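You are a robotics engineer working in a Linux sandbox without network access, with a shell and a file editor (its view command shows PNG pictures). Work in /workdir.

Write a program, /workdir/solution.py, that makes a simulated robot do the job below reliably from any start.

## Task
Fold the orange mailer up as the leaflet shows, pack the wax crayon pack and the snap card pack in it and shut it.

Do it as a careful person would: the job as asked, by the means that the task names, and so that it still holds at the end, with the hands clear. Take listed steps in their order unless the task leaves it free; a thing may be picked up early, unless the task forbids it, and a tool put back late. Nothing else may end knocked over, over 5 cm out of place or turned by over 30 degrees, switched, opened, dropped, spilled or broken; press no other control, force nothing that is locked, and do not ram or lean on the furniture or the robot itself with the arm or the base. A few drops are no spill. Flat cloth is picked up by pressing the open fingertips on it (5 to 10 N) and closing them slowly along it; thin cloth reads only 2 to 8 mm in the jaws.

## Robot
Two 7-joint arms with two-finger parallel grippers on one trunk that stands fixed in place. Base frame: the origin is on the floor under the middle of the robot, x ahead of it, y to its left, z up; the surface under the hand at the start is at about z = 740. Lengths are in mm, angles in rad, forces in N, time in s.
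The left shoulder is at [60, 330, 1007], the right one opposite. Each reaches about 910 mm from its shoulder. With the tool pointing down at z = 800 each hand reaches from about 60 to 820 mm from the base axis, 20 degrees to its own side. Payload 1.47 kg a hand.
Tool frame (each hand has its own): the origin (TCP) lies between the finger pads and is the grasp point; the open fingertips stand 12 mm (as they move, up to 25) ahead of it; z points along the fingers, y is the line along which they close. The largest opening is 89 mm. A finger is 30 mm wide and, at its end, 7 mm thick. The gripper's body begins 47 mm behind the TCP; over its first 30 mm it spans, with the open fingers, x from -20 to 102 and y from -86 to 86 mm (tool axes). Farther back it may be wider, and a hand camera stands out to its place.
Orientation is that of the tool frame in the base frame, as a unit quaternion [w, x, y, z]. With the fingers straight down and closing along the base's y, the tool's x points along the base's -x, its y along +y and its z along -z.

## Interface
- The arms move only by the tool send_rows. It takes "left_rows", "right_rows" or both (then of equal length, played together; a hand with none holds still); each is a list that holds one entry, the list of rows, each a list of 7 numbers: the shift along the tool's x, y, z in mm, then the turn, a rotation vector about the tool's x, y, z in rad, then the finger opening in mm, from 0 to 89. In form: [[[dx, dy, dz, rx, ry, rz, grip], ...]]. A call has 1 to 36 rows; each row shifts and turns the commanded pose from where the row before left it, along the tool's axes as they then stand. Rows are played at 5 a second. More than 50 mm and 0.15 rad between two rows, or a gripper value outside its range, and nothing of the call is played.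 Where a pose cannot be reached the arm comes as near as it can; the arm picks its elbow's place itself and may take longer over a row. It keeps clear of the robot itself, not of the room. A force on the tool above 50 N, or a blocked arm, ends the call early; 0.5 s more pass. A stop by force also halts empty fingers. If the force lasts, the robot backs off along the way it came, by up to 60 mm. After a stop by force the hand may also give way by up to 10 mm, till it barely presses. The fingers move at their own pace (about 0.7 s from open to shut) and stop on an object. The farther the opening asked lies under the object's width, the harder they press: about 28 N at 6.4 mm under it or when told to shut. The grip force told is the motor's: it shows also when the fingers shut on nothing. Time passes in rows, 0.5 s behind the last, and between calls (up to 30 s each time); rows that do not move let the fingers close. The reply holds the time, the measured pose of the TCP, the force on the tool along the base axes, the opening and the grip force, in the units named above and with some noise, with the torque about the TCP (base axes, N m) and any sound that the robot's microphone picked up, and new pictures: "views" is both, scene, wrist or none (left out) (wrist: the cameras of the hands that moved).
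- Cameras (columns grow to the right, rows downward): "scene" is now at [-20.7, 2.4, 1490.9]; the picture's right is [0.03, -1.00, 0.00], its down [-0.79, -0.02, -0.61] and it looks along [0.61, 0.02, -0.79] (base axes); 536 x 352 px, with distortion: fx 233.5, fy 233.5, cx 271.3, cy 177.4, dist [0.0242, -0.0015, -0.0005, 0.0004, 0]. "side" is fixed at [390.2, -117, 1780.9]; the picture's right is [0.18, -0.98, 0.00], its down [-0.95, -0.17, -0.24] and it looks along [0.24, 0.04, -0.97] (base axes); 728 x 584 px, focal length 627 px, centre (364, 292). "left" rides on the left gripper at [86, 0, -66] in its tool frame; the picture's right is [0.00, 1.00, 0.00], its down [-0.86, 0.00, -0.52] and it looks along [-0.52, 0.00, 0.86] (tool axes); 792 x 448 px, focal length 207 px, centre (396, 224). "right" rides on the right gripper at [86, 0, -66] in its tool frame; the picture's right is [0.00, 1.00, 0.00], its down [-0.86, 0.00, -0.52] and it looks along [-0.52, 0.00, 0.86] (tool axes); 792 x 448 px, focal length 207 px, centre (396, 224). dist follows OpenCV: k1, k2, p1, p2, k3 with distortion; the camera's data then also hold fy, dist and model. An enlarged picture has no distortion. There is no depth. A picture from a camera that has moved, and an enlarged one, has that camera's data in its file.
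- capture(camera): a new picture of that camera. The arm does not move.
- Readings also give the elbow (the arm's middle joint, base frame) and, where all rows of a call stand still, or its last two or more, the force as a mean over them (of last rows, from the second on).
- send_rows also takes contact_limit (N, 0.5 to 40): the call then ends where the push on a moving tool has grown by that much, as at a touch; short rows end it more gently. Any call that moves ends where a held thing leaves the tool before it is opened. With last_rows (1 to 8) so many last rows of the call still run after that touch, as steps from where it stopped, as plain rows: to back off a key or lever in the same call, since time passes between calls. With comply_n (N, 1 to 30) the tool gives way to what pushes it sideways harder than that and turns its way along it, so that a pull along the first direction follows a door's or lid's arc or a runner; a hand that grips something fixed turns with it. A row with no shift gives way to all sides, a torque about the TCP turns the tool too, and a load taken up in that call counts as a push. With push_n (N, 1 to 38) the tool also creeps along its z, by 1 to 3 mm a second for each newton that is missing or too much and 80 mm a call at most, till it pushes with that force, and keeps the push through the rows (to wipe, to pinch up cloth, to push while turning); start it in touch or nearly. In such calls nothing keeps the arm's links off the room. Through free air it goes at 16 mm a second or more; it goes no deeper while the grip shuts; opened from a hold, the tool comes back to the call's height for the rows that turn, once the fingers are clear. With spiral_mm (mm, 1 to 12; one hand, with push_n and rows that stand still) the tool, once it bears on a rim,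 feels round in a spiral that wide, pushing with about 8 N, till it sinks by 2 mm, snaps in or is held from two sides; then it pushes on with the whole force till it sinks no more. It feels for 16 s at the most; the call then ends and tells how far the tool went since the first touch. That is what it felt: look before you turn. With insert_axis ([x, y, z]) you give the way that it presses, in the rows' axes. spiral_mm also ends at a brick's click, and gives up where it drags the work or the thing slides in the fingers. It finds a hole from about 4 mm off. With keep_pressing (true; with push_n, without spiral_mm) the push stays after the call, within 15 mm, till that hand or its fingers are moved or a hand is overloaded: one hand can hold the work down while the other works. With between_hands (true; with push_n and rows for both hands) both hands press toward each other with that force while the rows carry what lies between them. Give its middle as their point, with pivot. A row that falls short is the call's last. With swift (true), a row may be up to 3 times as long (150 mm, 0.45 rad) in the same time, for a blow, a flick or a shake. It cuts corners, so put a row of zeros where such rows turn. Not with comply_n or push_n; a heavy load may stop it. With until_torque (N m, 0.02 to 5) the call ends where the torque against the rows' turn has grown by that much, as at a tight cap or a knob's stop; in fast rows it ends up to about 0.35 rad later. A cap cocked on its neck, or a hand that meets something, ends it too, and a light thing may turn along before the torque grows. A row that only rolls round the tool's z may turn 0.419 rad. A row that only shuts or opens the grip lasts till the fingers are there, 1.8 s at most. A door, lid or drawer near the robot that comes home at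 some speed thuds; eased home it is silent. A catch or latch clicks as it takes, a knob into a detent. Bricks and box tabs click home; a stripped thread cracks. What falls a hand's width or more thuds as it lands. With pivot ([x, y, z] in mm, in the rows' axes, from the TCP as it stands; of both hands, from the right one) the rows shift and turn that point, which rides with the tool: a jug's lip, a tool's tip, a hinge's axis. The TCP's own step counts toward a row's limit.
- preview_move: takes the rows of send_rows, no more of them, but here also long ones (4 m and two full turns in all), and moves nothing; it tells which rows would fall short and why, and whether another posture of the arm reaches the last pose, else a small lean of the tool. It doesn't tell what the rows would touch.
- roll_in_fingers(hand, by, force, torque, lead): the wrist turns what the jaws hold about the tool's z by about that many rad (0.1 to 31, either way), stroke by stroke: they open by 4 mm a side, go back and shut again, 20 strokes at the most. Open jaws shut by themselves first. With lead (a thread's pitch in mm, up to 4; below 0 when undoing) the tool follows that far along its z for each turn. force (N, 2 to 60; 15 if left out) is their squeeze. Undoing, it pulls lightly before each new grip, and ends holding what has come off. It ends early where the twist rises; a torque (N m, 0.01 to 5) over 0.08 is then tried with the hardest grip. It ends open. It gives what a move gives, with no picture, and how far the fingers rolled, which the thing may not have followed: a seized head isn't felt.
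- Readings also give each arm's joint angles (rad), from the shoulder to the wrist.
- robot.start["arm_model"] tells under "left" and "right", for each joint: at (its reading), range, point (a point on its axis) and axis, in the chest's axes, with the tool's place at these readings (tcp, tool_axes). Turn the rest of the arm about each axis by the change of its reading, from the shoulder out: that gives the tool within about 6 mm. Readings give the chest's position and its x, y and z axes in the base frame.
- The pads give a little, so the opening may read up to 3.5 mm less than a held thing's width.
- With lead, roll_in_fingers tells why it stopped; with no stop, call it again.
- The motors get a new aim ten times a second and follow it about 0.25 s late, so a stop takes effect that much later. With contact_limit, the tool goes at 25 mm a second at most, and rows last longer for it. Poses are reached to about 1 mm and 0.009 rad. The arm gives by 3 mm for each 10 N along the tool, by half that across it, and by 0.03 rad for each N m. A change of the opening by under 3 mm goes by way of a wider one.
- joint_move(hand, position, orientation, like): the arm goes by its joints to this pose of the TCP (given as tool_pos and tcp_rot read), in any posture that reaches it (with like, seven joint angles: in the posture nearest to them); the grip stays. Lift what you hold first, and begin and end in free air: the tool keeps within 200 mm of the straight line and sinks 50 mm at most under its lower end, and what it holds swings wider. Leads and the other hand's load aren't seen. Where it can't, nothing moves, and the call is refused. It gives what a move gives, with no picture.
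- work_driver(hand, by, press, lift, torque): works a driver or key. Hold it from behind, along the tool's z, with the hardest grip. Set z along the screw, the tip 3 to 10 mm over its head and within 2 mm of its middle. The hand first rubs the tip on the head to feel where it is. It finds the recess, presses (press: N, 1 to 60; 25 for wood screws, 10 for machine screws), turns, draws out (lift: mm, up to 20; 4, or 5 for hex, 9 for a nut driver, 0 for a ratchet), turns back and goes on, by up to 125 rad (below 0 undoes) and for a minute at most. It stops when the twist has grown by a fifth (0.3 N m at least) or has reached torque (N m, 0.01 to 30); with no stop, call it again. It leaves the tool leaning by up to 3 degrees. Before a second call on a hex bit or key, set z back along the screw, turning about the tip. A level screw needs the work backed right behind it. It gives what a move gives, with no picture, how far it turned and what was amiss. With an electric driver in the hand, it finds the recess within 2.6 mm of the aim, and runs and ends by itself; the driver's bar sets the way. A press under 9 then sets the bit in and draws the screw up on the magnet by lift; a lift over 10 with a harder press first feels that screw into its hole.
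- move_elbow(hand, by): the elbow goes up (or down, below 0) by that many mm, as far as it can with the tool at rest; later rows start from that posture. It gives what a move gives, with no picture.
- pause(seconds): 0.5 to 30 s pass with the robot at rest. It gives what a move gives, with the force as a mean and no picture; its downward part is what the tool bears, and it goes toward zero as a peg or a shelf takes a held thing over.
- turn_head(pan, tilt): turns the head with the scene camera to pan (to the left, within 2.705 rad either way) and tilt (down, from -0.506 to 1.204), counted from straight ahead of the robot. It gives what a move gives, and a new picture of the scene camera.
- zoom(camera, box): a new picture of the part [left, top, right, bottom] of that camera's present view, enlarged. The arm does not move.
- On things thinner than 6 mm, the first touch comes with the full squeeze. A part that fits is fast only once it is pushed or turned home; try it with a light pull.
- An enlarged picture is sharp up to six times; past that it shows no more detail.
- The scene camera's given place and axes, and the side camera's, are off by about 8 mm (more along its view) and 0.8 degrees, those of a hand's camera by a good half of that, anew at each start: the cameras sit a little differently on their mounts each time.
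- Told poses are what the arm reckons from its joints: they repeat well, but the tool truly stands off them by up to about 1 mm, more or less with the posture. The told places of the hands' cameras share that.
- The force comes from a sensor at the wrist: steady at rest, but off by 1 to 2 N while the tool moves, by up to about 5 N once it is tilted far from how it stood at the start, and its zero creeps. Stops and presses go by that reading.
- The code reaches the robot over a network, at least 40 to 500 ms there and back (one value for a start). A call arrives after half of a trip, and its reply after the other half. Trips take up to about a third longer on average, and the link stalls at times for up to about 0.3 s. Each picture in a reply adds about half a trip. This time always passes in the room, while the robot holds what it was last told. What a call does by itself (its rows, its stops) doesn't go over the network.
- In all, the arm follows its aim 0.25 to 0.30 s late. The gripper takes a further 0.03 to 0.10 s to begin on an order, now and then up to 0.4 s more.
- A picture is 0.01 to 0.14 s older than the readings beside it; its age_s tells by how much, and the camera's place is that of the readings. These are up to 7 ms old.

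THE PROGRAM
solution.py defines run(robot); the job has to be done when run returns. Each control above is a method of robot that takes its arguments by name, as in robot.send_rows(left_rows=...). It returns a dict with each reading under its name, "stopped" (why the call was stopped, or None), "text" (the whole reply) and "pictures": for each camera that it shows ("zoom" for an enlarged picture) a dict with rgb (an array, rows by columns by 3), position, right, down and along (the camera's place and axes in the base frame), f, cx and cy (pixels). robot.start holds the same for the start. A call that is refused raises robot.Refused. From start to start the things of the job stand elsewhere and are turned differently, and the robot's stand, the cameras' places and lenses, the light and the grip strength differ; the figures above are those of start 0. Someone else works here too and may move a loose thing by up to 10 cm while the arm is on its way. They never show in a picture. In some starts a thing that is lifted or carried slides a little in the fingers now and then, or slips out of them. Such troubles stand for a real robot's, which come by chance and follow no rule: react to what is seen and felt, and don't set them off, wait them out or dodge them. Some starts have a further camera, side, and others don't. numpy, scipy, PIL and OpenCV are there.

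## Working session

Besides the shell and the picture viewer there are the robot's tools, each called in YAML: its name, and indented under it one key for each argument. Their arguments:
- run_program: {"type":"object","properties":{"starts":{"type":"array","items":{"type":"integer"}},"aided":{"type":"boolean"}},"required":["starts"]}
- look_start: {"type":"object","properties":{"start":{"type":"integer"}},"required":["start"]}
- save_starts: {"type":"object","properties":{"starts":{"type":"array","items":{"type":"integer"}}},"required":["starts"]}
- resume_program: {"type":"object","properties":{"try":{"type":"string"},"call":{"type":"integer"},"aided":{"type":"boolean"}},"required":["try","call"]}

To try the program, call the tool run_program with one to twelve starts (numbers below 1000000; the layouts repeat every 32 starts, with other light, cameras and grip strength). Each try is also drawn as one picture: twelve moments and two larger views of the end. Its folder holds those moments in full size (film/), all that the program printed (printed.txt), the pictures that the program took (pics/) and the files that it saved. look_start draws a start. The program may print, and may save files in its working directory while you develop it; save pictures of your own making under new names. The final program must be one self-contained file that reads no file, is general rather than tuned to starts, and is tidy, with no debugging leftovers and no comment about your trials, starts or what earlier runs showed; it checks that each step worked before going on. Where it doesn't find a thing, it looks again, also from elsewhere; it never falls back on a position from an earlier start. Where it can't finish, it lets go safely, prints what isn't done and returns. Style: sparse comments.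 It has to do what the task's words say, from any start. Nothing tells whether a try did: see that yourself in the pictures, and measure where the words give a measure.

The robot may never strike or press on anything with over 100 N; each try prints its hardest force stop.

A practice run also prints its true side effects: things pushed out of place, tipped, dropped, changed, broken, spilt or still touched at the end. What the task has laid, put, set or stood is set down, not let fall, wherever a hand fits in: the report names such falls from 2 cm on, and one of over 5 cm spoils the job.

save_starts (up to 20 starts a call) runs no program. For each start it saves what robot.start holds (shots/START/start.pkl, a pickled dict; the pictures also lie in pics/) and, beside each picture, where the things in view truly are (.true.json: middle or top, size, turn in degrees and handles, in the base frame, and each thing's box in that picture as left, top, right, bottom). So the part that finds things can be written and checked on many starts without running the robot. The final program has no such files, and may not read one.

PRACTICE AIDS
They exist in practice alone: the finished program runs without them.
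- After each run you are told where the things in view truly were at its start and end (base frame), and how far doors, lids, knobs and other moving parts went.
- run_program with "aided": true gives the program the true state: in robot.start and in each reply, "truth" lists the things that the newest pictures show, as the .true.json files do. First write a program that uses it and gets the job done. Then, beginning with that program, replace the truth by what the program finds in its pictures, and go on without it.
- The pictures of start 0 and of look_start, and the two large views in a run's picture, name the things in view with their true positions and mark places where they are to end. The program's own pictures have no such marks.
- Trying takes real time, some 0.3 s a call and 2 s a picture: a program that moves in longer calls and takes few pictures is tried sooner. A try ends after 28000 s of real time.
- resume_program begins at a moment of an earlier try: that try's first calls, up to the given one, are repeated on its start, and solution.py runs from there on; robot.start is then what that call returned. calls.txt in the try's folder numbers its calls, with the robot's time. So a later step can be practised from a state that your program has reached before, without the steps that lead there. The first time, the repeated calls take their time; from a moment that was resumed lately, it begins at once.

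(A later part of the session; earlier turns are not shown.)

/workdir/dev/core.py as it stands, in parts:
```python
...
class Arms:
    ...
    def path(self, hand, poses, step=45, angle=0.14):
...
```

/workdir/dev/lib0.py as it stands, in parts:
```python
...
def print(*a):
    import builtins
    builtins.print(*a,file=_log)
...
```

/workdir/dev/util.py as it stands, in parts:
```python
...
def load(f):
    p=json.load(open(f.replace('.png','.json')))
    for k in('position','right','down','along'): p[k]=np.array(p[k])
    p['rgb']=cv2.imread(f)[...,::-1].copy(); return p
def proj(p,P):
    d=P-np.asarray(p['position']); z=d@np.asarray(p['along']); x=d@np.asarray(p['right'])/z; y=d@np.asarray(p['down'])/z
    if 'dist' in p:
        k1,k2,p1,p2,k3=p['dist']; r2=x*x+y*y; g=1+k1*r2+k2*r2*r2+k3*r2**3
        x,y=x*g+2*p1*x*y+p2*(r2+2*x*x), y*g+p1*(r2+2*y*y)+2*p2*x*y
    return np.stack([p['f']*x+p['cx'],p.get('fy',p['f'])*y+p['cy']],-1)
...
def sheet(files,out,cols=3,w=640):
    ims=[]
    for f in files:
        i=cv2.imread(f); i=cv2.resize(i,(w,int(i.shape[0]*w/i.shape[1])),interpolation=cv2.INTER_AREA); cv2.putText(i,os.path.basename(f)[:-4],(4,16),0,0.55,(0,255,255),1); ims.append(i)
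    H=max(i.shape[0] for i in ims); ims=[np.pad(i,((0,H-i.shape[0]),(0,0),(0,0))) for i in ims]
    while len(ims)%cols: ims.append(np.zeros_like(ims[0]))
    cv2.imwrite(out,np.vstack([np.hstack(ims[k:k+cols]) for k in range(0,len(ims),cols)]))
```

View /workdir/tmp/s.png

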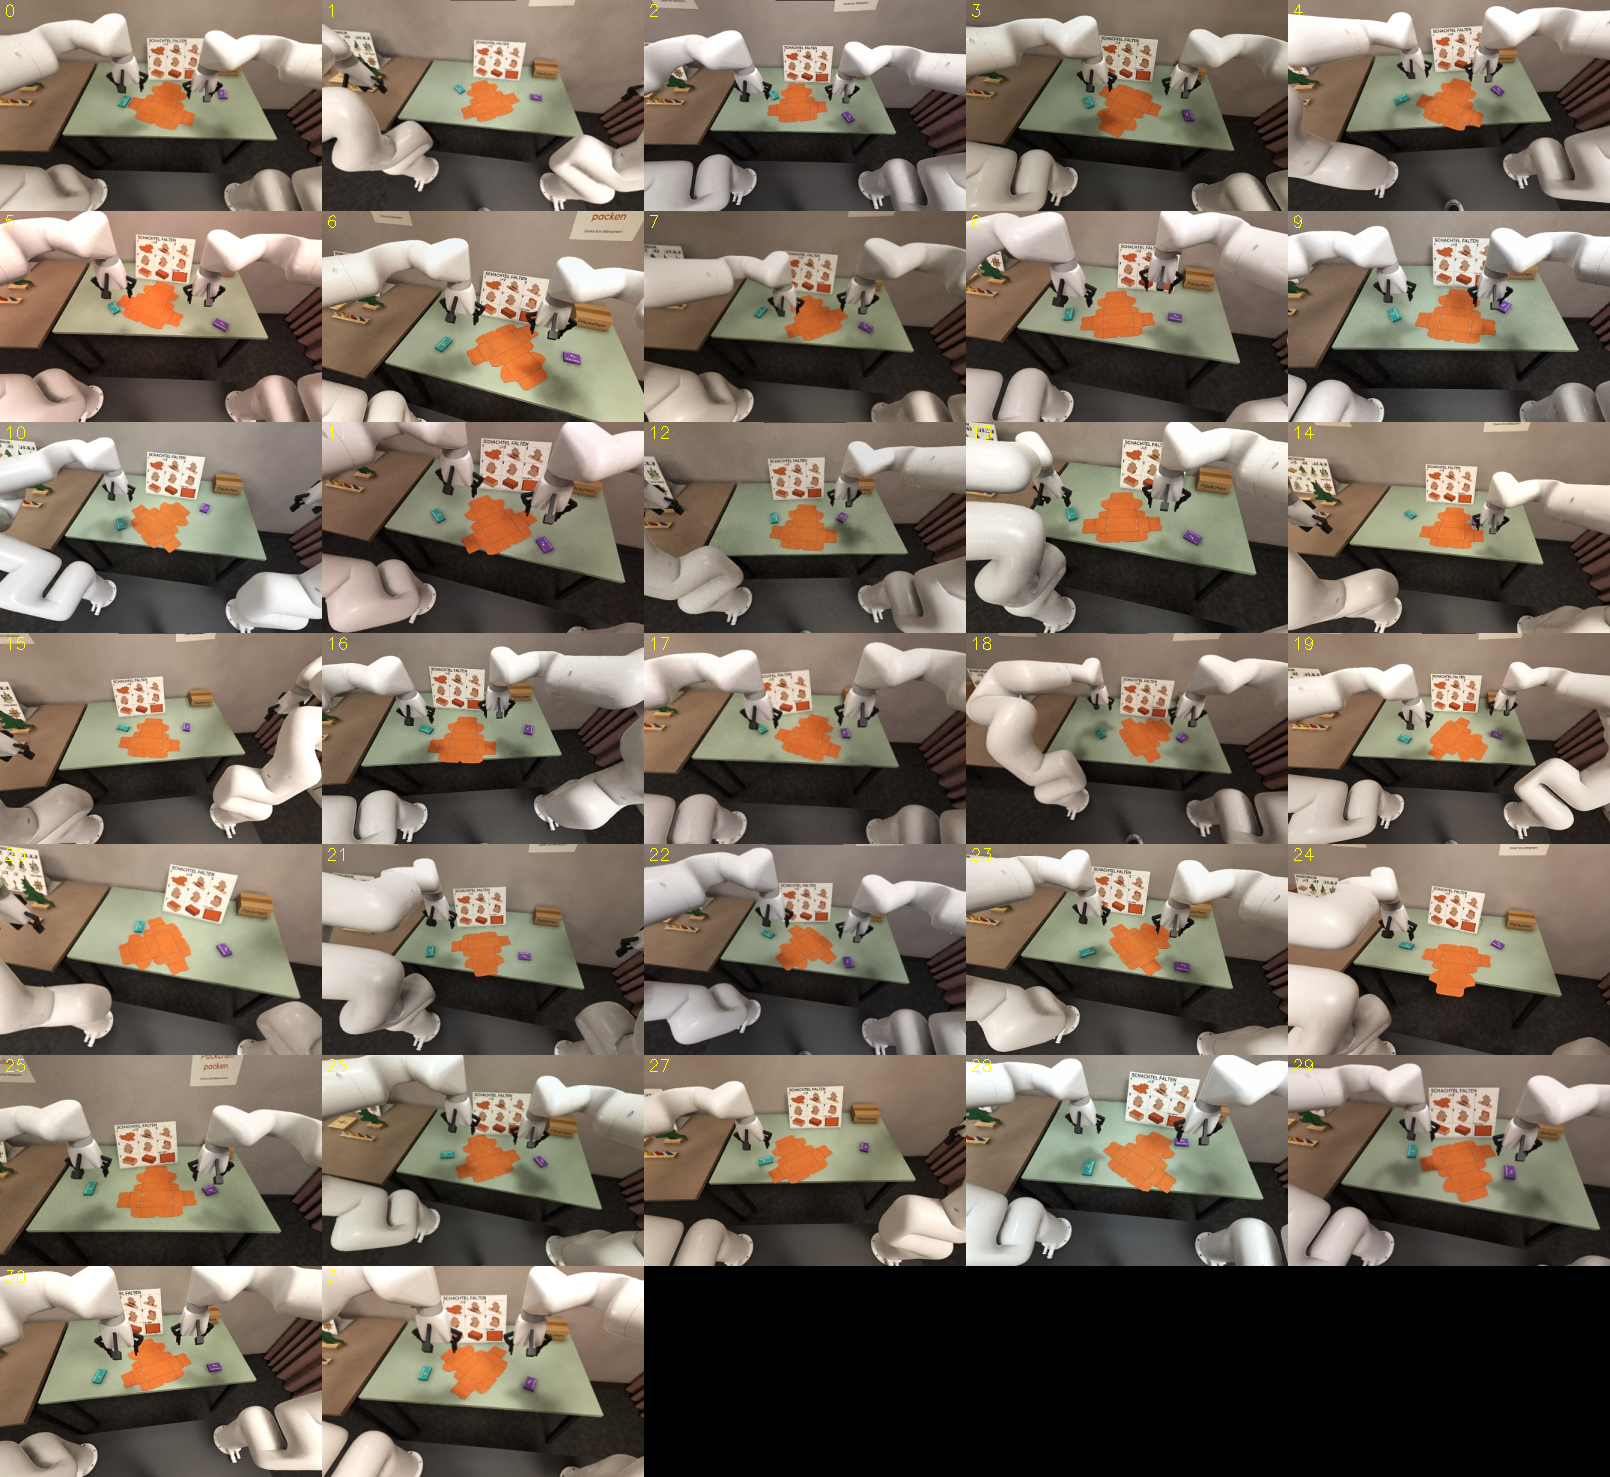

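```bash
cd /workdir && cat > tmp/col.py <<'EOF'
import sys; sys.path.insert(0,'dev')
from util import *
import pickle
def hsv(px): 
    h=cv2.cvtColor(px.reshape(-1,1,3).astype(np.float32)/255,cv2.COLOR_RGB2HSV).reshape(-1,3); return h
res={}
for s in range(32):
    S=pickle.load(open(f'shots/{s}/start.pkl','rb')); T={}
    for f in glob.glob(f'shots/{s}/pics/*.true.json'):
        for t in json.load(open(f))['things']: T[t['name']]=t
    for cam in ('scene','left','right'):
        p={k:(np.array(v) if k in('position','right','down','along') else v) for k,v in S['pictures'][cam].items()}
        for n,r,off in (('orange mailer',40,(0,0)),('wax crayon pack',14,(0,0)),('snap card pack',14,(0,0)),('table',20,(0,0))):
            if n=='table': c=np.array(T['snap card pack']['centre'])+[0,-85,-9]
            else: c=np.array(T[n]['centre'])+[0,0,9 if 'pack' in n else 1]
            g=np.mgrid[-r:r:15j,-r:r:15j].reshape(2,-1).T; P=c+np.c_[g,np.zeros(len(g))]
            if ((P-p['position'])@p['along']).min()<50: continue
            uv=proj(p,P).round().astype(int); H,W=p['rgb'].shape[:2]
            if uv.min()<0 or uv[:,0].max()>=W or uv[:,1].max()>=H: continue
            res.setdefault((n,cam=='scene'),[]).append(np.r_[hsv(np.median(p['rgb'][uv[:,1],uv[:,0]],0))[0],s])
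np.set_printoptions(precision=2,suppress=True,linewidth=200)
for k,v in res.items():
    v=np.array(v); print(k,len(v)); print('  H',np.percentile(v[:,0],[0,10,25,50,75,90,100])); print('  S',np.percentile(v[:,1],[0,10,25,50,75,90,100])); print('  V',np.percentile(v[:,2],[0,10,25,50,75,90,100]))
EOF
python3 tmp/col.py; python3 -c "
import sys,glob; sys.path.insert(0,'dev'); from util import *
f=sorted(glob.glob('runs/034_start0/pics/*zoom*.png')+glob.glob('runs/035_start0/pics/*zoom*.png'))+[glob.glob(f'shots/{s}/pics/*{c}.png')[0] for s,c in ((5,'left'),(9,'right'),(7,'left'))]
print(f); sheet(f,'tmp/s.png',3,530)"
```

```text
('orange mailer', True) 32
  H [20.12 21.62 22.22 22.94 23.35 23.74 24.73]
  S [0.72 0.75 0.76 0.76 0.77 0.77 0.79]
  V [0.74 0.8  0.84 0.88 0.93 0.95 1.  ]
('wax crayon pack', True) 32
  H [147.   151.77 161.51 168.92 172.36 174.06 176.05]
  S [0.29 0.36 0.38 0.45 0.53 0.6  0.66]
  V [0.33 0.47 0.5  0.55 0.6  0.65 0.69]
('snap card pack', True) 32
  H [  0.   273.12 275.58 280.16 283.2  289.9  293.91]
  S [0.19 0.38 0.43 0.47 0.51 0.53 0.54]
  V [0.1  0.38 0.45 0.5  0.58 0.63 0.65]
('table', True) 32
  H [ 46.15  60.27  65.63  69.55  78.12  86.44 106.36]
  S [0.13 0.14 0.17 0.18 0.2  0.22 0.24]
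  V [0.36 0.5  0.52 0.58 0.63 0.68 0.71]
('orange mailer', False) 59
  H [21.67 22.39 22.95 23.94 24.8  25.6  34.85]
  S [0.65 0.73 0.74 0.75 0.76 0.77 0.79]
  V [0.68 0.82 0.86 0.9  0.95 0.99 1.  ]
('wax crayon pack', False) 57
  H [ 45.   157.61 163.52 169.09 173.33 175.29 177.14]
  S [0.18 0.3  0.39 0.48 0.54 0.6  0.66]
  V [0.09 0.48 0.55 0.58 0.63 0.68 0.75]
('snap card pack', False) 60
  H [  0.   272.18 274.26 277.78 281.38 286.13 298.21]
  S [0.28 0.46 0.5  0.53 0.56 0.57 0.59]
  V [0.1  0.43 0.5  0.54 0.62 0.67 0.78]
('table', False) 56
  H [ 18.75  51.37  62.81  72.86  83.2   93.71 282.86]
  S [0.11 0.13 0.15 0.17 0.2  0.23 0.39]
  V [0.07 0.46 0.57 0.61 0.67 0.71 0.85]
['runs/034_start0/pics/216_zoom.png', 'runs/034_start0/pics/242_zoom.png', 'runs/035_start0/pics/265_zoom.png', 'shots/5/pics/000_left.png', 'shots/9/pics/000_right.png', 'shots/7/pics/000_left.png']
```

View /workdir/tmp/s.png

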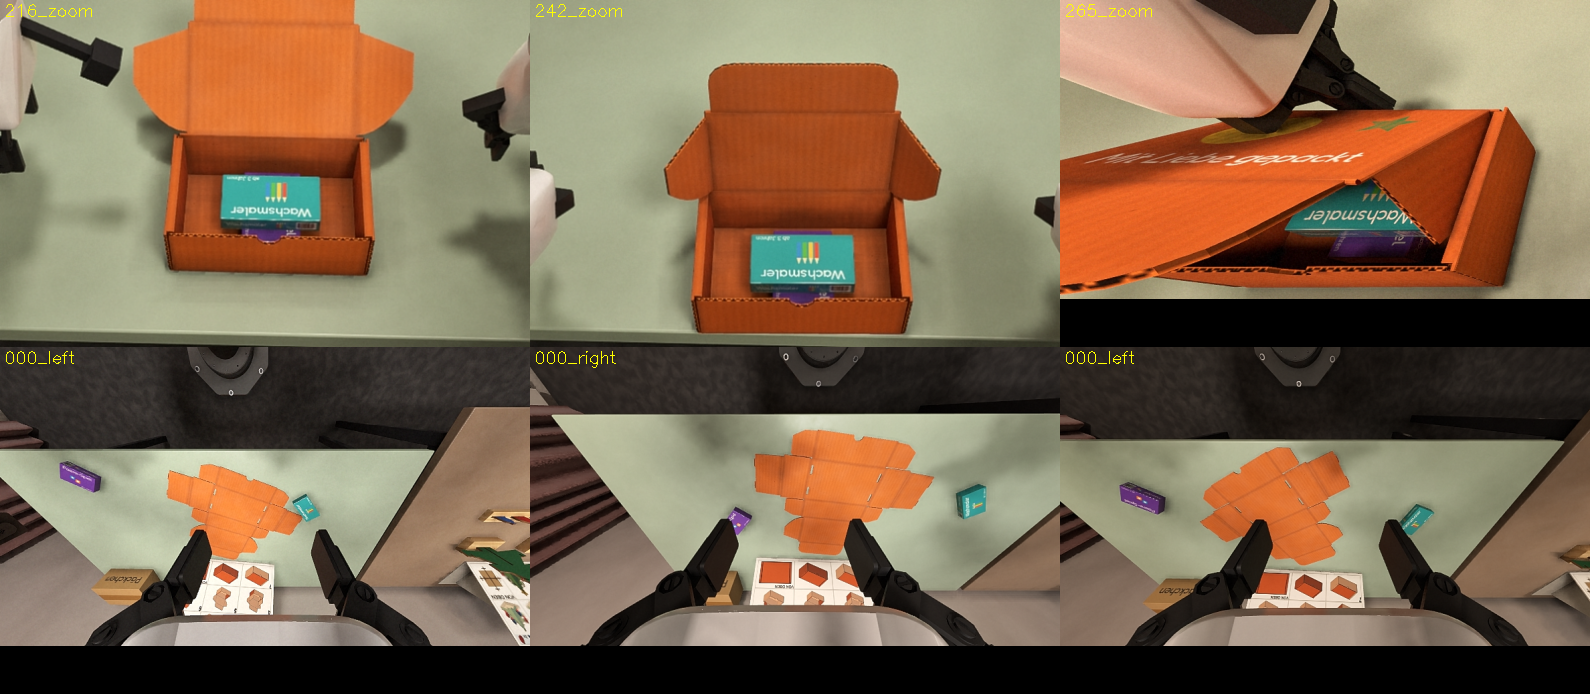

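```bash
cd /workdir; ls; ls dev tmp; wc -l dev/*.py; cat mk.sh show.sh; cat dev/core.py
```

```text
__pycache__
dev
mk.sh
pics
runs
shots
show.sh
solution.py
start0
tmp
dev:
cage.py
core.py
devtools.py
e1.py
e10.py
e11.py
e12.py
e13.py
e14.py
e15.py
e16.py
e16_ok.py
e2.py
e3.py
e4.py
e5.py
e6.py
e7.py
e8.py
e9.py
lib0.py
lid.py
sides.py
util.py
walls.py

tmp:
a.png
blank.png
col.py
edges.py
grip.png
k.py
kin.py
lay.py
leaf.png
log.txt
s.png
sides0.png
sides1.png
sides2.png
sides3.png
summ.py
top.py
tops0.png
tops1.png
   63 dev/cage.py
  231 dev/core.py
   41 dev/devtools.py
   19 dev/e1.py
   15 dev/e10.py
   10 dev/e11.py
   15 dev/e12.py
   42 dev/e13.py
   48 dev/e14.py
   11 dev/e15.py
   58 dev/e16.py
   58 dev/e16_ok.py
   28 dev/e2.py
   23 dev/e3.py
   28 dev/e4.py
   19 dev/e5.py
   22 dev/e6.py
   16 dev/e7.py
   76 dev/e8.py
   20 dev/e9.py
  145 dev/lib0.py
   35 dev/lid.py
   99 dev/sides.py
   33 dev/util.py
   77 dev/walls.py
 1232 total
#!/bin/bash
cd /workdir; f=""; for n in core devtools "$@"; do f="$f dev/$n.py"; done; cat $f > solution.py; python3 -m py_compile solution.py
#!/bin/bash
cd /workdir; date; n=$(ls runs | tail -1 | cut -c1-3); n=${1:-$n}
for d in runs/${n}_*; do echo "== $d"; grep -v "^STOP stopped in row.*changed by as much\|^jm" $d/log.txt | if [ -n "$2" ]; then sed -E "s/ (BW|FW|LBE|LFE|LI|LO|LT|RBE|RFE|RI|RO|RT)=[0-9]+//g"; else cat; fi | cut -c1-230; done
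import numpy as np
import cv2
from scipy.spatial.transform import Rotation

HANDS = ('left', 'right')
UP = np.array([0.0, 0.0, 1.0])
GIVE = 0.46  # mm that a hand yields for each newton


class Failure(Exception):
    pass


def unit(v):
    v = np.asarray(v, float)
    return v / np.linalg.norm(v)


def turn(vector):
    return Rotation.from_rotvec(vector).as_matrix()


def turn_vector(R):
    return Rotation.from_matrix(R).as_rotvec()


def axes(z, x):
    z = unit(z)
    x = unit(np.asarray(x, float) - z * (z @ x))
    return np.stack([x, np.cross(z, x), z], 1)


def cos(degrees):
    return np.cos(np.radians(degrees))


def sin(degrees):
    return np.sin(np.radians(degrees))


def wrap(degrees):
    return (degrees + 180) % 360 - 180


def steps(a, b, size):
    return np.linspace(a, b, max(1, int(np.ceil(abs(b - a) / size))) + 1)[1:]


def other(hand):
    return HANDS[hand == 'left']


def side_of(hand):
    return 1 if hand == 'left' else -1


def tip_reach(grip):
    """How far the fingertips stand ahead of the TCP at this opening."""
    return np.sqrt(55.0 ** 2 - (grip / 2 - 9) ** 2) - 29.9


def at_tip(tip, R, grip=0, x=0, y=0):
    """The pose that puts the point (x, y) of the fingertips' plane at tip."""
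    return np.asarray(tip, float) - R @ [x, y, tip_reach(grip)], R, grip


def raised(pose, height):
    return pose[0] + height * UP, pose[1], pose[2]


def landing(pose, depth):
    """Poses that slow down to a pose from above and go on by depth."""
    return [raised(pose, h) for h in (35, 16, 8, 5, 3, 1.5, 0, *steps(0, -depth, 2.5))]


class Frame:
    """Mailer axes: u along the front wall, v toward the lid, z up from the table."""

    def __init__(self, origin, yaw, mirror=1):
        self.origin, self.yaw, self.mirror = np.array(origin, float), yaw, mirror
        self.R = turn(UP * np.radians(yaw)) * [mirror, 1, 1]

    def point(self, *p):
        return self.origin + self.way(*p)

    def way(self, *d):
        return self.R @ np.ravel(d)

    def local(self, p):
        return (np.asarray(p) - self.origin) @ self.R

    def tool(self, z, x):
        return axes(self.way(z), self.way(x))

    def facing(self, direction):
        """The same frame, mirrored if need be so that u points this way."""
        return Frame(self.origin, self.yaw, self.mirror * np.sign(self.R[:, 0] @ direction))


class Chain:
    """Kinematics of one arm, used to choose postures away from the joint limits."""

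    def __init__(self, start, hand):
        model = start['arm_model'][hand]
        chest, place = np.array(start['chest axes'], float).T, np.array(start['chest position'], float)
        self.hand, self.at = hand, np.array(model['at'])
        self.low, self.high = np.array(model['range']).T
        self.points = np.array(model['point']) @ chest.T + place
        self.axes = np.array([unit(a) for a in np.array(model['axis']) @ chest.T])
        self.tcp = chest @ model['tcp'] + place
        self.tool = Rotation.from_matrix(chest @ np.array(model['tool_axes']).T).as_matrix()
        self.cross = [np.cross(np.eye(3), a) for a in self.axes]

    def forward(self, q):
        R, shift, points, ways = np.eye(3), np.zeros(3), np.empty((7, 3)), np.empty((7, 3))
        for i, (K, angle) in enumerate(zip(self.cross, q - self.at)):
            points[i], ways[i] = R @ self.points[i] + shift, R @ self.axes[i]
            R = R @ (np.eye(3) + np.sin(angle) * K + (1 - np.cos(angle)) * K @ K)
            shift = points[i] - R @ self.points[i]
        return R @ self.tcp + shift, R @ self.tool, points, ways

    def solve(self, p, R, q, rest):
        for i in range(40):
            at, now, points, ways = self.forward(q)
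            error = np.r_[(p - at) / 300, turn_vector(R @ now.T)]
            if i > 8 and np.linalg.norm(error) < 1e-3:
                break
            J = np.vstack([np.cross(ways, at - points).T / 300, ways.T])
            change = J.T @ np.linalg.solve(J @ J.T + 2e-3 * np.eye(6), error)
            if i < 8:
                change += (np.eye(7) - np.linalg.pinv(J) @ J) @ (0.3 * (rest - q))
            q = np.clip(q + change * min(1, 0.5 / max(1e-9, abs(change).max())), self.low + 0.03, self.high - 0.03)
        return q, np.linalg.norm(error)

    def posture(self, p, R):
        reach = p - self.points[0]
        rest = np.array([-side_of(self.hand) * np.arctan2(reach[1], reach[0]), 0.3, 0, 1.6, 0, 1.2, 0])
        found = [self.solve(p, R, rest + [0, 0, 0, 0, q5, 0, q7], rest) for q7 in (0, -2, 2) for q5 in (0, -1.2, 1.2)]

        def cost(item):
            q, error = item
            return (100 * (error > 2e-3) + error + abs(q[2]) + 0.5 * abs(q[4]) + 0.3 * abs(q[6])
                    + 3 * max(0, abs(q[6]) - 2.6) + 2 * (q[5] < 0))
        return min(found, key=cost)[0]


class Arms:
    """Moves the hands through absolute poses (position, axes, opening)."""

    def __init__(self, robot):
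        self.robot, self.last = robot, robot.start
        self.chains = {h: Chain(robot.start, h) for h in HANDS}
        self.aim = {h: (*self.pose(h), float(np.clip(self.opening(h), 0, 89))) for h in HANDS}

    def pose(self, hand):
        w, x, y, z = self.last[hand + '_tcp_rot']
        return np.array(self.last[hand + '_tool_pos'], float), Rotation.from_quat([x, y, z, w]).as_matrix()

    def tip(self, hand):
        p, R = self.pose(hand)
        return p + R[:, 2] * tip_reach(self.opening(hand))

    def force(self, hand):
        return np.array(self.last[hand + '_contact_force'], float)

    def opening(self, hand):
        return self.last[hand + '_opening']

    def note(self, reply):
        self.last = reply
        return reply

    def wait(self, seconds):
        self.note(self.robot.pause(seconds=seconds))

    def path(self, hand, poses, step=45, angle=0.14):
        p, R, grip = self.aim[hand]
        path = []
        for q, Q, opening in poses:
            twist = turn_vector(R.T @ Q)
            count = max(np.linalg.norm(q - p) / step, np.linalg.norm(twist) / angle)
            path += [(p + (q - p) * k, R @ turn(twist * k), opening) for k in steps(0, 1, 1 / max(count, 1))]
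            p, R = q, Q
        return path

    def play(self, paths, **options):
        """Plays the hands' paths together; False if the robot stopped them."""
        length = max(map(len, paths.values()))
        for first in range(0, length, 36):
            rows = {}
            for hand, path in paths.items():
                rows[hand + '_rows'] = [[]]
                for i in range(first, min(first + 36, length)):
                    (p, R, _), (q, Q, grip) = self.aim[hand], path[min(i, len(path) - 1)]
                    rows[hand + '_rows'][0].append([*map(float, (*R.T @ (q - p), *turn_vector(R.T @ Q), grip))])
                    self.aim[hand] = q, Q, grip
            reply = self.note(self.robot.send_rows(**rows, **options))
            if reply['stopped'] or 'out of reach' in reply['text']:
                for hand in paths:
                    self.aim[hand] = (*self.pose(hand), self.aim[hand][2])
                return False
        return True

    def go(self, hand, *poses, step=45, angle=0.14, **options):
        return self.play({hand: self.path(hand, poses, step, angle)}, **options)

    def shifted(self, hand, by=(0, 0, 0), grip=None):
        p, R, opening = self.aim[hand]
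        return p + by, R, opening if grip is None else grip

    def shift(self, hand, by=(0, 0, 0), grip=None, **options):
        return self.go(hand, self.shifted(hand, by, grip), **options)

    def swing(self, hand, pose):
        """Goes to a pose in free air by the joints, in a posture with room to move on."""
        p, R, _ = pose
        x, y, z, w = map(float, Rotation.from_matrix(R).as_quat())
        like = self.chains[hand].posture(p, R)
        self.note(self.robot.joint_move(hand=hand, position=[*map(float, p)], orientation=[w, x, y, z],
                                        like=[*map(float, like)]))
        self.aim[hand] = p, R, self.aim[hand][2]

    def together(self, poses, step=45, angle=0.14, **options):
        return self.play({h: self.path(h, p, step, angle) for h, p in poses.items()}, **options)

    def press(self, hand, pose, newtons):
        """Comes down on the card at this pose and bears on it."""
        self.go(hand, *landing(pose, GIVE * newtons))
        for _ in range(2):
            force = self.force(hand)
            self.shift(hand, np.clip([*0.25 * force[:2], GIVE * (force[2] - newtons)], -4, 4))
```

```bash
cd /workdir; cat dev/devtools.py dev/util.py dev/cage.py dev/walls.py
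```

```text
# ---- dev tools
import time, re, builtins
np.set_printoptions(precision=1, suppress=True, linewidth=200)
_log = open('log.txt', 'w', buffering=1)
def log(*a): builtins.print(re.sub(r'\[ +', '[', re.sub(' +', ' ', ' '.join(map(str, a)))), file=_log)
SHORT={'front wall':'FW','back wall':'BW','left front ear':'LFE','right front ear':'RFE','left back ear':'LBE','right back ear':'RBE','left outer wall':'LO','right outer wall':'RO','left wall top':'LT','right wall top':'RT','left inner wall':'LI','right inner wall':'RI','left lid wing':'LW','right lid wing':'RW','tuck flap':'TF'}
def truth(r): return {t['name']:t for t in r.get('truth',[])}
def ang(r):
    T=truth(r); s=''
    m=T.get('orange mailer')
    if m: s+='%d,%d,%d y%d t%d | '%(*m['centre'],m['yaw'],m['tilt'])
    return s+' '.join('%s=%.0f'%(SHORT.get(n[14:],n[14:]),t['now']) for n,t in sorted(T.items()) if 'now' in t and abs(t['now'])>0.5)
def true_frame(A):
    m=truth(A.last)['orange mailer']; return Frame([*m['centre'][:2],740],m['yaw'])
def st(A,F,tag='',hands=HANDS):
    r=A.last; s='%s t=%.0f'%(tag,r['t'])
    for h in hands:
        e=np.linalg.norm(A.pose(h)[0]-A.aim[h][0])
        s+=' %s%s F%s'%(h[0].upper(),np.round(F.local(A.tip(h))).astype(int),A.force(h)@F.R)+(' e%.0f'%e if e>2 else '')+(' o%.1f'%A.opening(h) if A.opening(h)>0.5 else '')
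    log(s,'|',ang(r))
def shot(A,cam,P,half,name=None):
    pic=A.robot.start['pictures'][cam] if cam=='side' else A.robot.capture(camera=cam)['pictures'][cam]
    d=np.asarray(P)-pic['position']; z=d@pic['along']; u=pic['f']*(d@pic['right'])/z+pic['cx']; v=pic['f']*(d@pic['down'])/z+pic['cy']
    H,W=pic['rgb'].shape[:2]; w=min(half*pic['f']/z,W/2); h=w*H/W
    u=np.clip(u,w,W-w); v=np.clip(v,h,H-h)
    return A.robot.zoom(camera=cam,box=[int(u-w),int(v-h),int(u+w),int(v+h)])

class Spy:
    def __init__(self, robot): self.r=robot; self.start=robot.start; self.n=0; self.Refused=robot.Refused
    def __getattr__(self, name):
        def call(**k):
            self.n+=1; r=getattr(self.r,name)(**k)
            m=re.search(r'[^\n]*out of reach[^\n]*',r.get('text',''))
            if m: log('REACH',self.n,m.group(0)[:260],*[np.round(r[h+'_joint angles'],1) for h in HANDS])
            if r.get('stopped') and 'contact_limit' not in k: log('STOP',self.n,r['stopped'][:160])
            m=re.search(r'[^\n;]*(sound|click|thud)[^\n;]*',r.get('text',''))
            if m: log('SOUND',self.n,m.group(0)[:160])
            return r
        return call
def mark(A,tag): log('MARK',tag,'call',A.robot.n,'t=%.0f'%A.last['t'],*[np.round(A.last[h+'_joint angles'],1) for h in HANDS])
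import json,glob,numpy as np,cv2,sys,os
def load(f):
    p=json.load(open(f.replace('.png','.json')))
    for k in('position','right','down','along'): p[k]=np.array(p[k])
    p['rgb']=cv2.imread(f)[...,::-1].copy(); return p
def proj(p,P):
    d=P-np.asarray(p['position']); z=d@np.asarray(p['along']); x=d@np.asarray(p['right'])/z; y=d@np.asarray(p['down'])/z
    if 'dist' in p:
        k1,k2,p1,p2,k3=p['dist']; r2=x*x+y*y; g=1+k1*r2+k2*r2*r2+k3*r2**3
        x,y=x*g+2*p1*x*y+p2*(r2+2*x*x), y*g+p1*(r2+2*y*y)+2*p2*x*y
    return np.stack([p['f']*x+p['cx'],p.get('fy',p['f'])*y+p['cy']],-1)
def plane(p,o,eu,ev,ur,vr,s):
    us=np.arange(ur[0],ur[1],1/s); vs=np.arange(vr[1],vr[0],-1/s)
    P=np.asarray(o,float)+us[None,:,None]*np.asarray(eu,float)+vs[:,None,None]*np.asarray(ev,float)
    uv=proj(p,P).astype(np.float32)
    return cv2.remap(p['rgb'],uv[...,0],uv[...,1],cv2.INTER_LINEAR)
def grid(im,ur,vr,s,step=10,lab=20):
    im=im.copy(); ov=im.copy()
    for u in range(int(np.ceil(ur[0]/step))*step,int(ur[1]),step):
        x=int(round((u-ur[0])*s)); cv2.line(ov,(x,0),(x,im.shape[0]),(0,0,255) if u%50==0 else (255,255,255),1)
    for v in range(int(np.ceil(vr[0]/step))*step,int(vr[1]),step):
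        y=int(round((vr[1]-v)*s)); cv2.line(ov,(0,y),(im.shape[1],y),(0,0,255) if v%50==0 else (255,255,255),1)
    im=cv2.addWeighted(im,0.7,ov,0.3,0)
    for u in range(int(np.ceil(ur[0]/lab))*lab,int(ur[1]),lab): cv2.putText(im,str(u),(int((u-ur[0])*s)-10,12),0,0.4,(255,255,0),1)
    for v in range(int(np.ceil(vr[0]/lab))*lab,int(vr[1]),lab): cv2.putText(im,str(v),(2,int((vr[1]-v)*s)+4),0,0.4,(255,255,0),1)
    return im
def sheet(files,out,cols=3,w=640):
    ims=[]
    for f in files:
        i=cv2.imread(f); i=cv2.resize(i,(w,int(i.shape[0]*w/i.shape[1])),interpolation=cv2.INTER_AREA); cv2.putText(i,os.path.basename(f)[:-4],(4,16),0,0.55,(0,255,255),1); ims.append(i)
    H=max(i.shape[0] for i in ims); ims=[np.pad(i,((0,H-i.shape[0]),(0,0),(0,0))) for i in ims]
    while len(ims)%cols: ims.append(np.zeros_like(ims[0]))
    cv2.imwrite(out,np.vstack([np.hstack(ims[k:k+cols]) for k in range(0,len(ims),cols)]))

# Fingertip places in pairs of opposite inner corners of the blank's outline, each with its way out.
CAGES = [[((s * 149.5, -74.5), (s, -1)), (far, (-s, 1))]
         for s in (1, -1) for far in ((-s * 149.5, 74.5), (-s * 85, 245.5))]
PIVOT = (0, 40, 0)


def frames_between(a, b):
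    start, end, twist = a.point(PIVOT), b.point(PIVOT), wrap(b.yaw - a.yaw)
    count = max(np.linalg.norm(end - start) / 14, abs(twist) / 3.5, 1)
    return [frame_at(start + (end - start) * k, a.yaw + twist * k) for k in steps(0, 1, 1 / count)]


def frame_at(pivot, yaw):
    return Frame(pivot - Frame((0, 0, 0), yaw).way(PIVOT), yaw)


def route(F, goal, edge):
    """The blank turns while it lies well on the table, and only then goes over the edge."""
    stops = [F, goal]
    if abs(wrap(goal.yaw - F.yaw)) > 8:
        pivot = np.array([min(F.point(PIVOT)[0], edge + 160), goal.point(PIVOT)[1], F.origin[2]])
        stops[1:1] = frame_at(pivot, F.yaw), frame_at(pivot, goal.yaw)
    return [F] + [f for a, b in zip(stops, stops[1:]) for f in frames_between(a, b)]


def reachable_part(A, frames, corners, edge):
    off = {h: False for h in HANDS}
    for i, F in enumerate(frames):
        tips = {h: F.point(*corners[h][0], 0) for h in HANDS}
        for h in HANDS:
            reach = np.linalg.norm((tips[h] - A.chains[h].points[0])[:2])
            if not 230 < reach < 695 or (off[h] and tips[h][0] > edge - 20):
                return i
            off[h] |= tips[h][0] < edge - 25
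        if tips['left'][1] - tips['right'][1] < 125:
            return i
    return len(frames)


def cage_stroke(A, F, goal, edge):
    frames = route(F, goal, edge)
    options = [dict(zip(HANDS, pair[::k])) for pair in CAGES for k in (1, -1)]
    corners = max(options, key=lambda c: reachable_part(A, frames, c, edge))
    log('stroke', reachable_part(A, frames, corners, edge), len(frames), corners)
    frames = frames[:reachable_part(A, frames, corners, edge)]
    middle, tools = frames[len(frames) // 2], {}
    for h in HANDS:
        away = middle.point(*corners[h][0], 0) - A.chains[h].points[0]
        tools[h] = [0, np.sign(away @ middle.way(0, 1, 0)), 0]

    def pose(h, G, z, out=0):
        spot, way = corners[h]
        return at_tip(G.point(*np.add(spot, out * np.array(way)), z), G.tool(-UP, tools[h]))
    for h in HANDS:
        A.swing(h, pose(h, F, 120, 8))
    A.together({h: landing(pose(h, F, 0, 8), 1.8) for h in HANDS})
    st(A, F, 'down')
    height = {h: max(F.local(A.tip(h))[2], -0.5) - 0.7 for h in HANDS}
    A.together({h: [pose(h, F, height[h], out) for out in (8, 5, 2, 0)] for h in HANDS})
    A.together({h: [pose(h, G, height[h]) for G in frames] for h in HANDS})
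    st(A, frames[-1], 'moved %s %.0f' % (frames[-1].origin[:2], frames[-1].yaw))
    A.together({h: [A.shifted(h, 120 * UP)] for h in HANDS})

def wall_tool(F, s, e):
    """Tool axes that point at the front (s = -1) or back (1) wall from outside, e degrees downward."""
    return F.tool([0, -s * cos(e), -sin(e)], [1, 0, 0])


def on_wall(F, s, u, a, r, out):
    """The point r up a wall that is folded by a degrees, and out from its middle plane."""
    return F.point(u, s * (57 + r * cos(a) + out * sin(a)), 1.3 + r * sin(a) - out * cos(a))


def under_edge(F, s, u, a, length):
    R = wall_tool(F, s, 45)
    return at_tip(on_wall(F, s, u, a, length, 1.3) + 20 * R[:, 2] - 13 * F.way(0, -s * sin(45), cos(45)), R)


def on_face(F, s, u, a, e, r=40):
    return at_tip(on_wall(F, s, u, a, r, 1.3 + 6 * abs(cos(a - e))), wall_tool(F, s, e))


def get_under(F, s, pose):
    out = F.way(0, s * 32, 0)
    return [(pose[0] + out + 90 * UP, *pose[1:]), (pose[0] + out, *pose[1:]), pose]


def crease_wall(A, F, hand, s, u, e, depth):
    """Presses a wall far over and keeps it there, so that it springs back to about upright."""
    aim = depth + 4
    for _ in range(5):
        A.go(hand, on_face(F, s, u, aim, e))
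        A.wait(1.5)
        _, v, z = F.local(A.tip(hand))
        reached = np.degrees(np.arctan2(z - 1.3, s * v - 57)) + 1.9 + 8.6 * abs(cos(150 - e))
        st(A, F, 'aim %.0f reached %.0f' % (aim, reached), [hand])
        aim = min(aim + np.clip(depth - reached, -6, 8), 178)
    A.go(hand, *[on_face(F, s, u, a, np.interp(a, (90, 135), (min(e, 45), e))) for a in steps(160, 72, 11)],
         at_tip(F.point(u, s * 125, 40), wall_tool(F, s, min(e, 45)))); st(A, F, 'let go')


def fold_front(A, F, front, back, lane):
    R = wall_tool(F, 1, 45)
    A.swing(back, at_tip(F.point(-40, 100, 110), R))
    approach = get_under(F, -1, under_edge(F, -1, lane, -3, 62))
    A.swing(front, raised(approach[0], 40)); mark(A, 'swung')
    A.press(back, at_tip(F.point(-40, 22, 6.7), R), 22); st(A, F, 'hold')
    A.go(front, *approach, *[under_edge(F, -1, lane, a, 62) for a in steps(-3, 62, 8)])
    A.go(front, under_edge(F, -1, lane, 48, 62), under_edge(F, -1, lane, 35, 62),
         *[at_tip(F.point(u, -132, 13), wall_tool(F, -1, 45)) for u in (lane, -32)])
    A.go(front, *[under_edge(F, -1, -32, a, 62) for a in steps(26, 60, 9)],
         *[on_face(F, -1, -32, a, np.interp(a, (90, 135), (45, 55))) for a in steps(60, 135, 9)])
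    crease_wall(A, F, front, -1, -32, 55, 150.5)
    A.together({front: [A.shifted(front, F.way(0, -40, 120))], back: [A.shifted(back, 10 * UP), A.shifted(back, F.way(0, 110, 110))]})
    st(A, F, 'front done'); mark(A, 'front')


def fold_back(A, F, front, back, lane):
    R = F.tool(-UP, [0, -1, 0])
    length = 166 + 0.35 * (lane + 97)
    A.go(back, get_under(F, 1, under_edge(F, 1, lane, -2, length))[0])
    A.swing(front, at_tip(F.point(-20, -25, 130), R))
    A.press(front, at_tip(F.point(-20, -25, 2.5), R), 24); st(A, F, 'hold')
    A.go(back, *get_under(F, 1, under_edge(F, 1, lane, -2, length)))
    A.go(back, *[under_edge(F, 1, lane, a, length) for a in steps(-2, 60, 7)])
    A.go(back, *[on_face(F, 1, lane, a, 45, length - 22) for a in steps(60, 95, 9)])
    low = wall_tool(F, 1, 30)
    A.go(back, *[on_face(F, 1, lane, a, 45, length - 22) for a in steps(95, 45, 12)], at_tip(F.point(lane, 215, 70), low))
    A.go(back, at_tip(F.point(lane, 185, 32), low), at_tip(F.point(-20, 165, 28), low))
    A.go(back, on_face(F, 1, -20, 70, 30), step=15)
    A.go(back, *[on_face(F, 1, -20, a, np.interp(a, (70, 135), (30, 36))) for a in steps(70, 135, 9)])
    crease_wall(A, F, back, 1, -20, 36, 157)
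    A.go(back, at_tip(F.point(-20, 215, 35), low), at_tip(F.point(-20, 270, 90), low))
    A.go(front, A.shifted(front, 10 * UP), A.shifted(front, 170 * UP)); st(A, F, 'done')


def fold_walls(A, F, front, back, brink):
    fold_front(A, F, front, back, brink - 25)
    fold_back(A, F, front, back, brink - 25)
```

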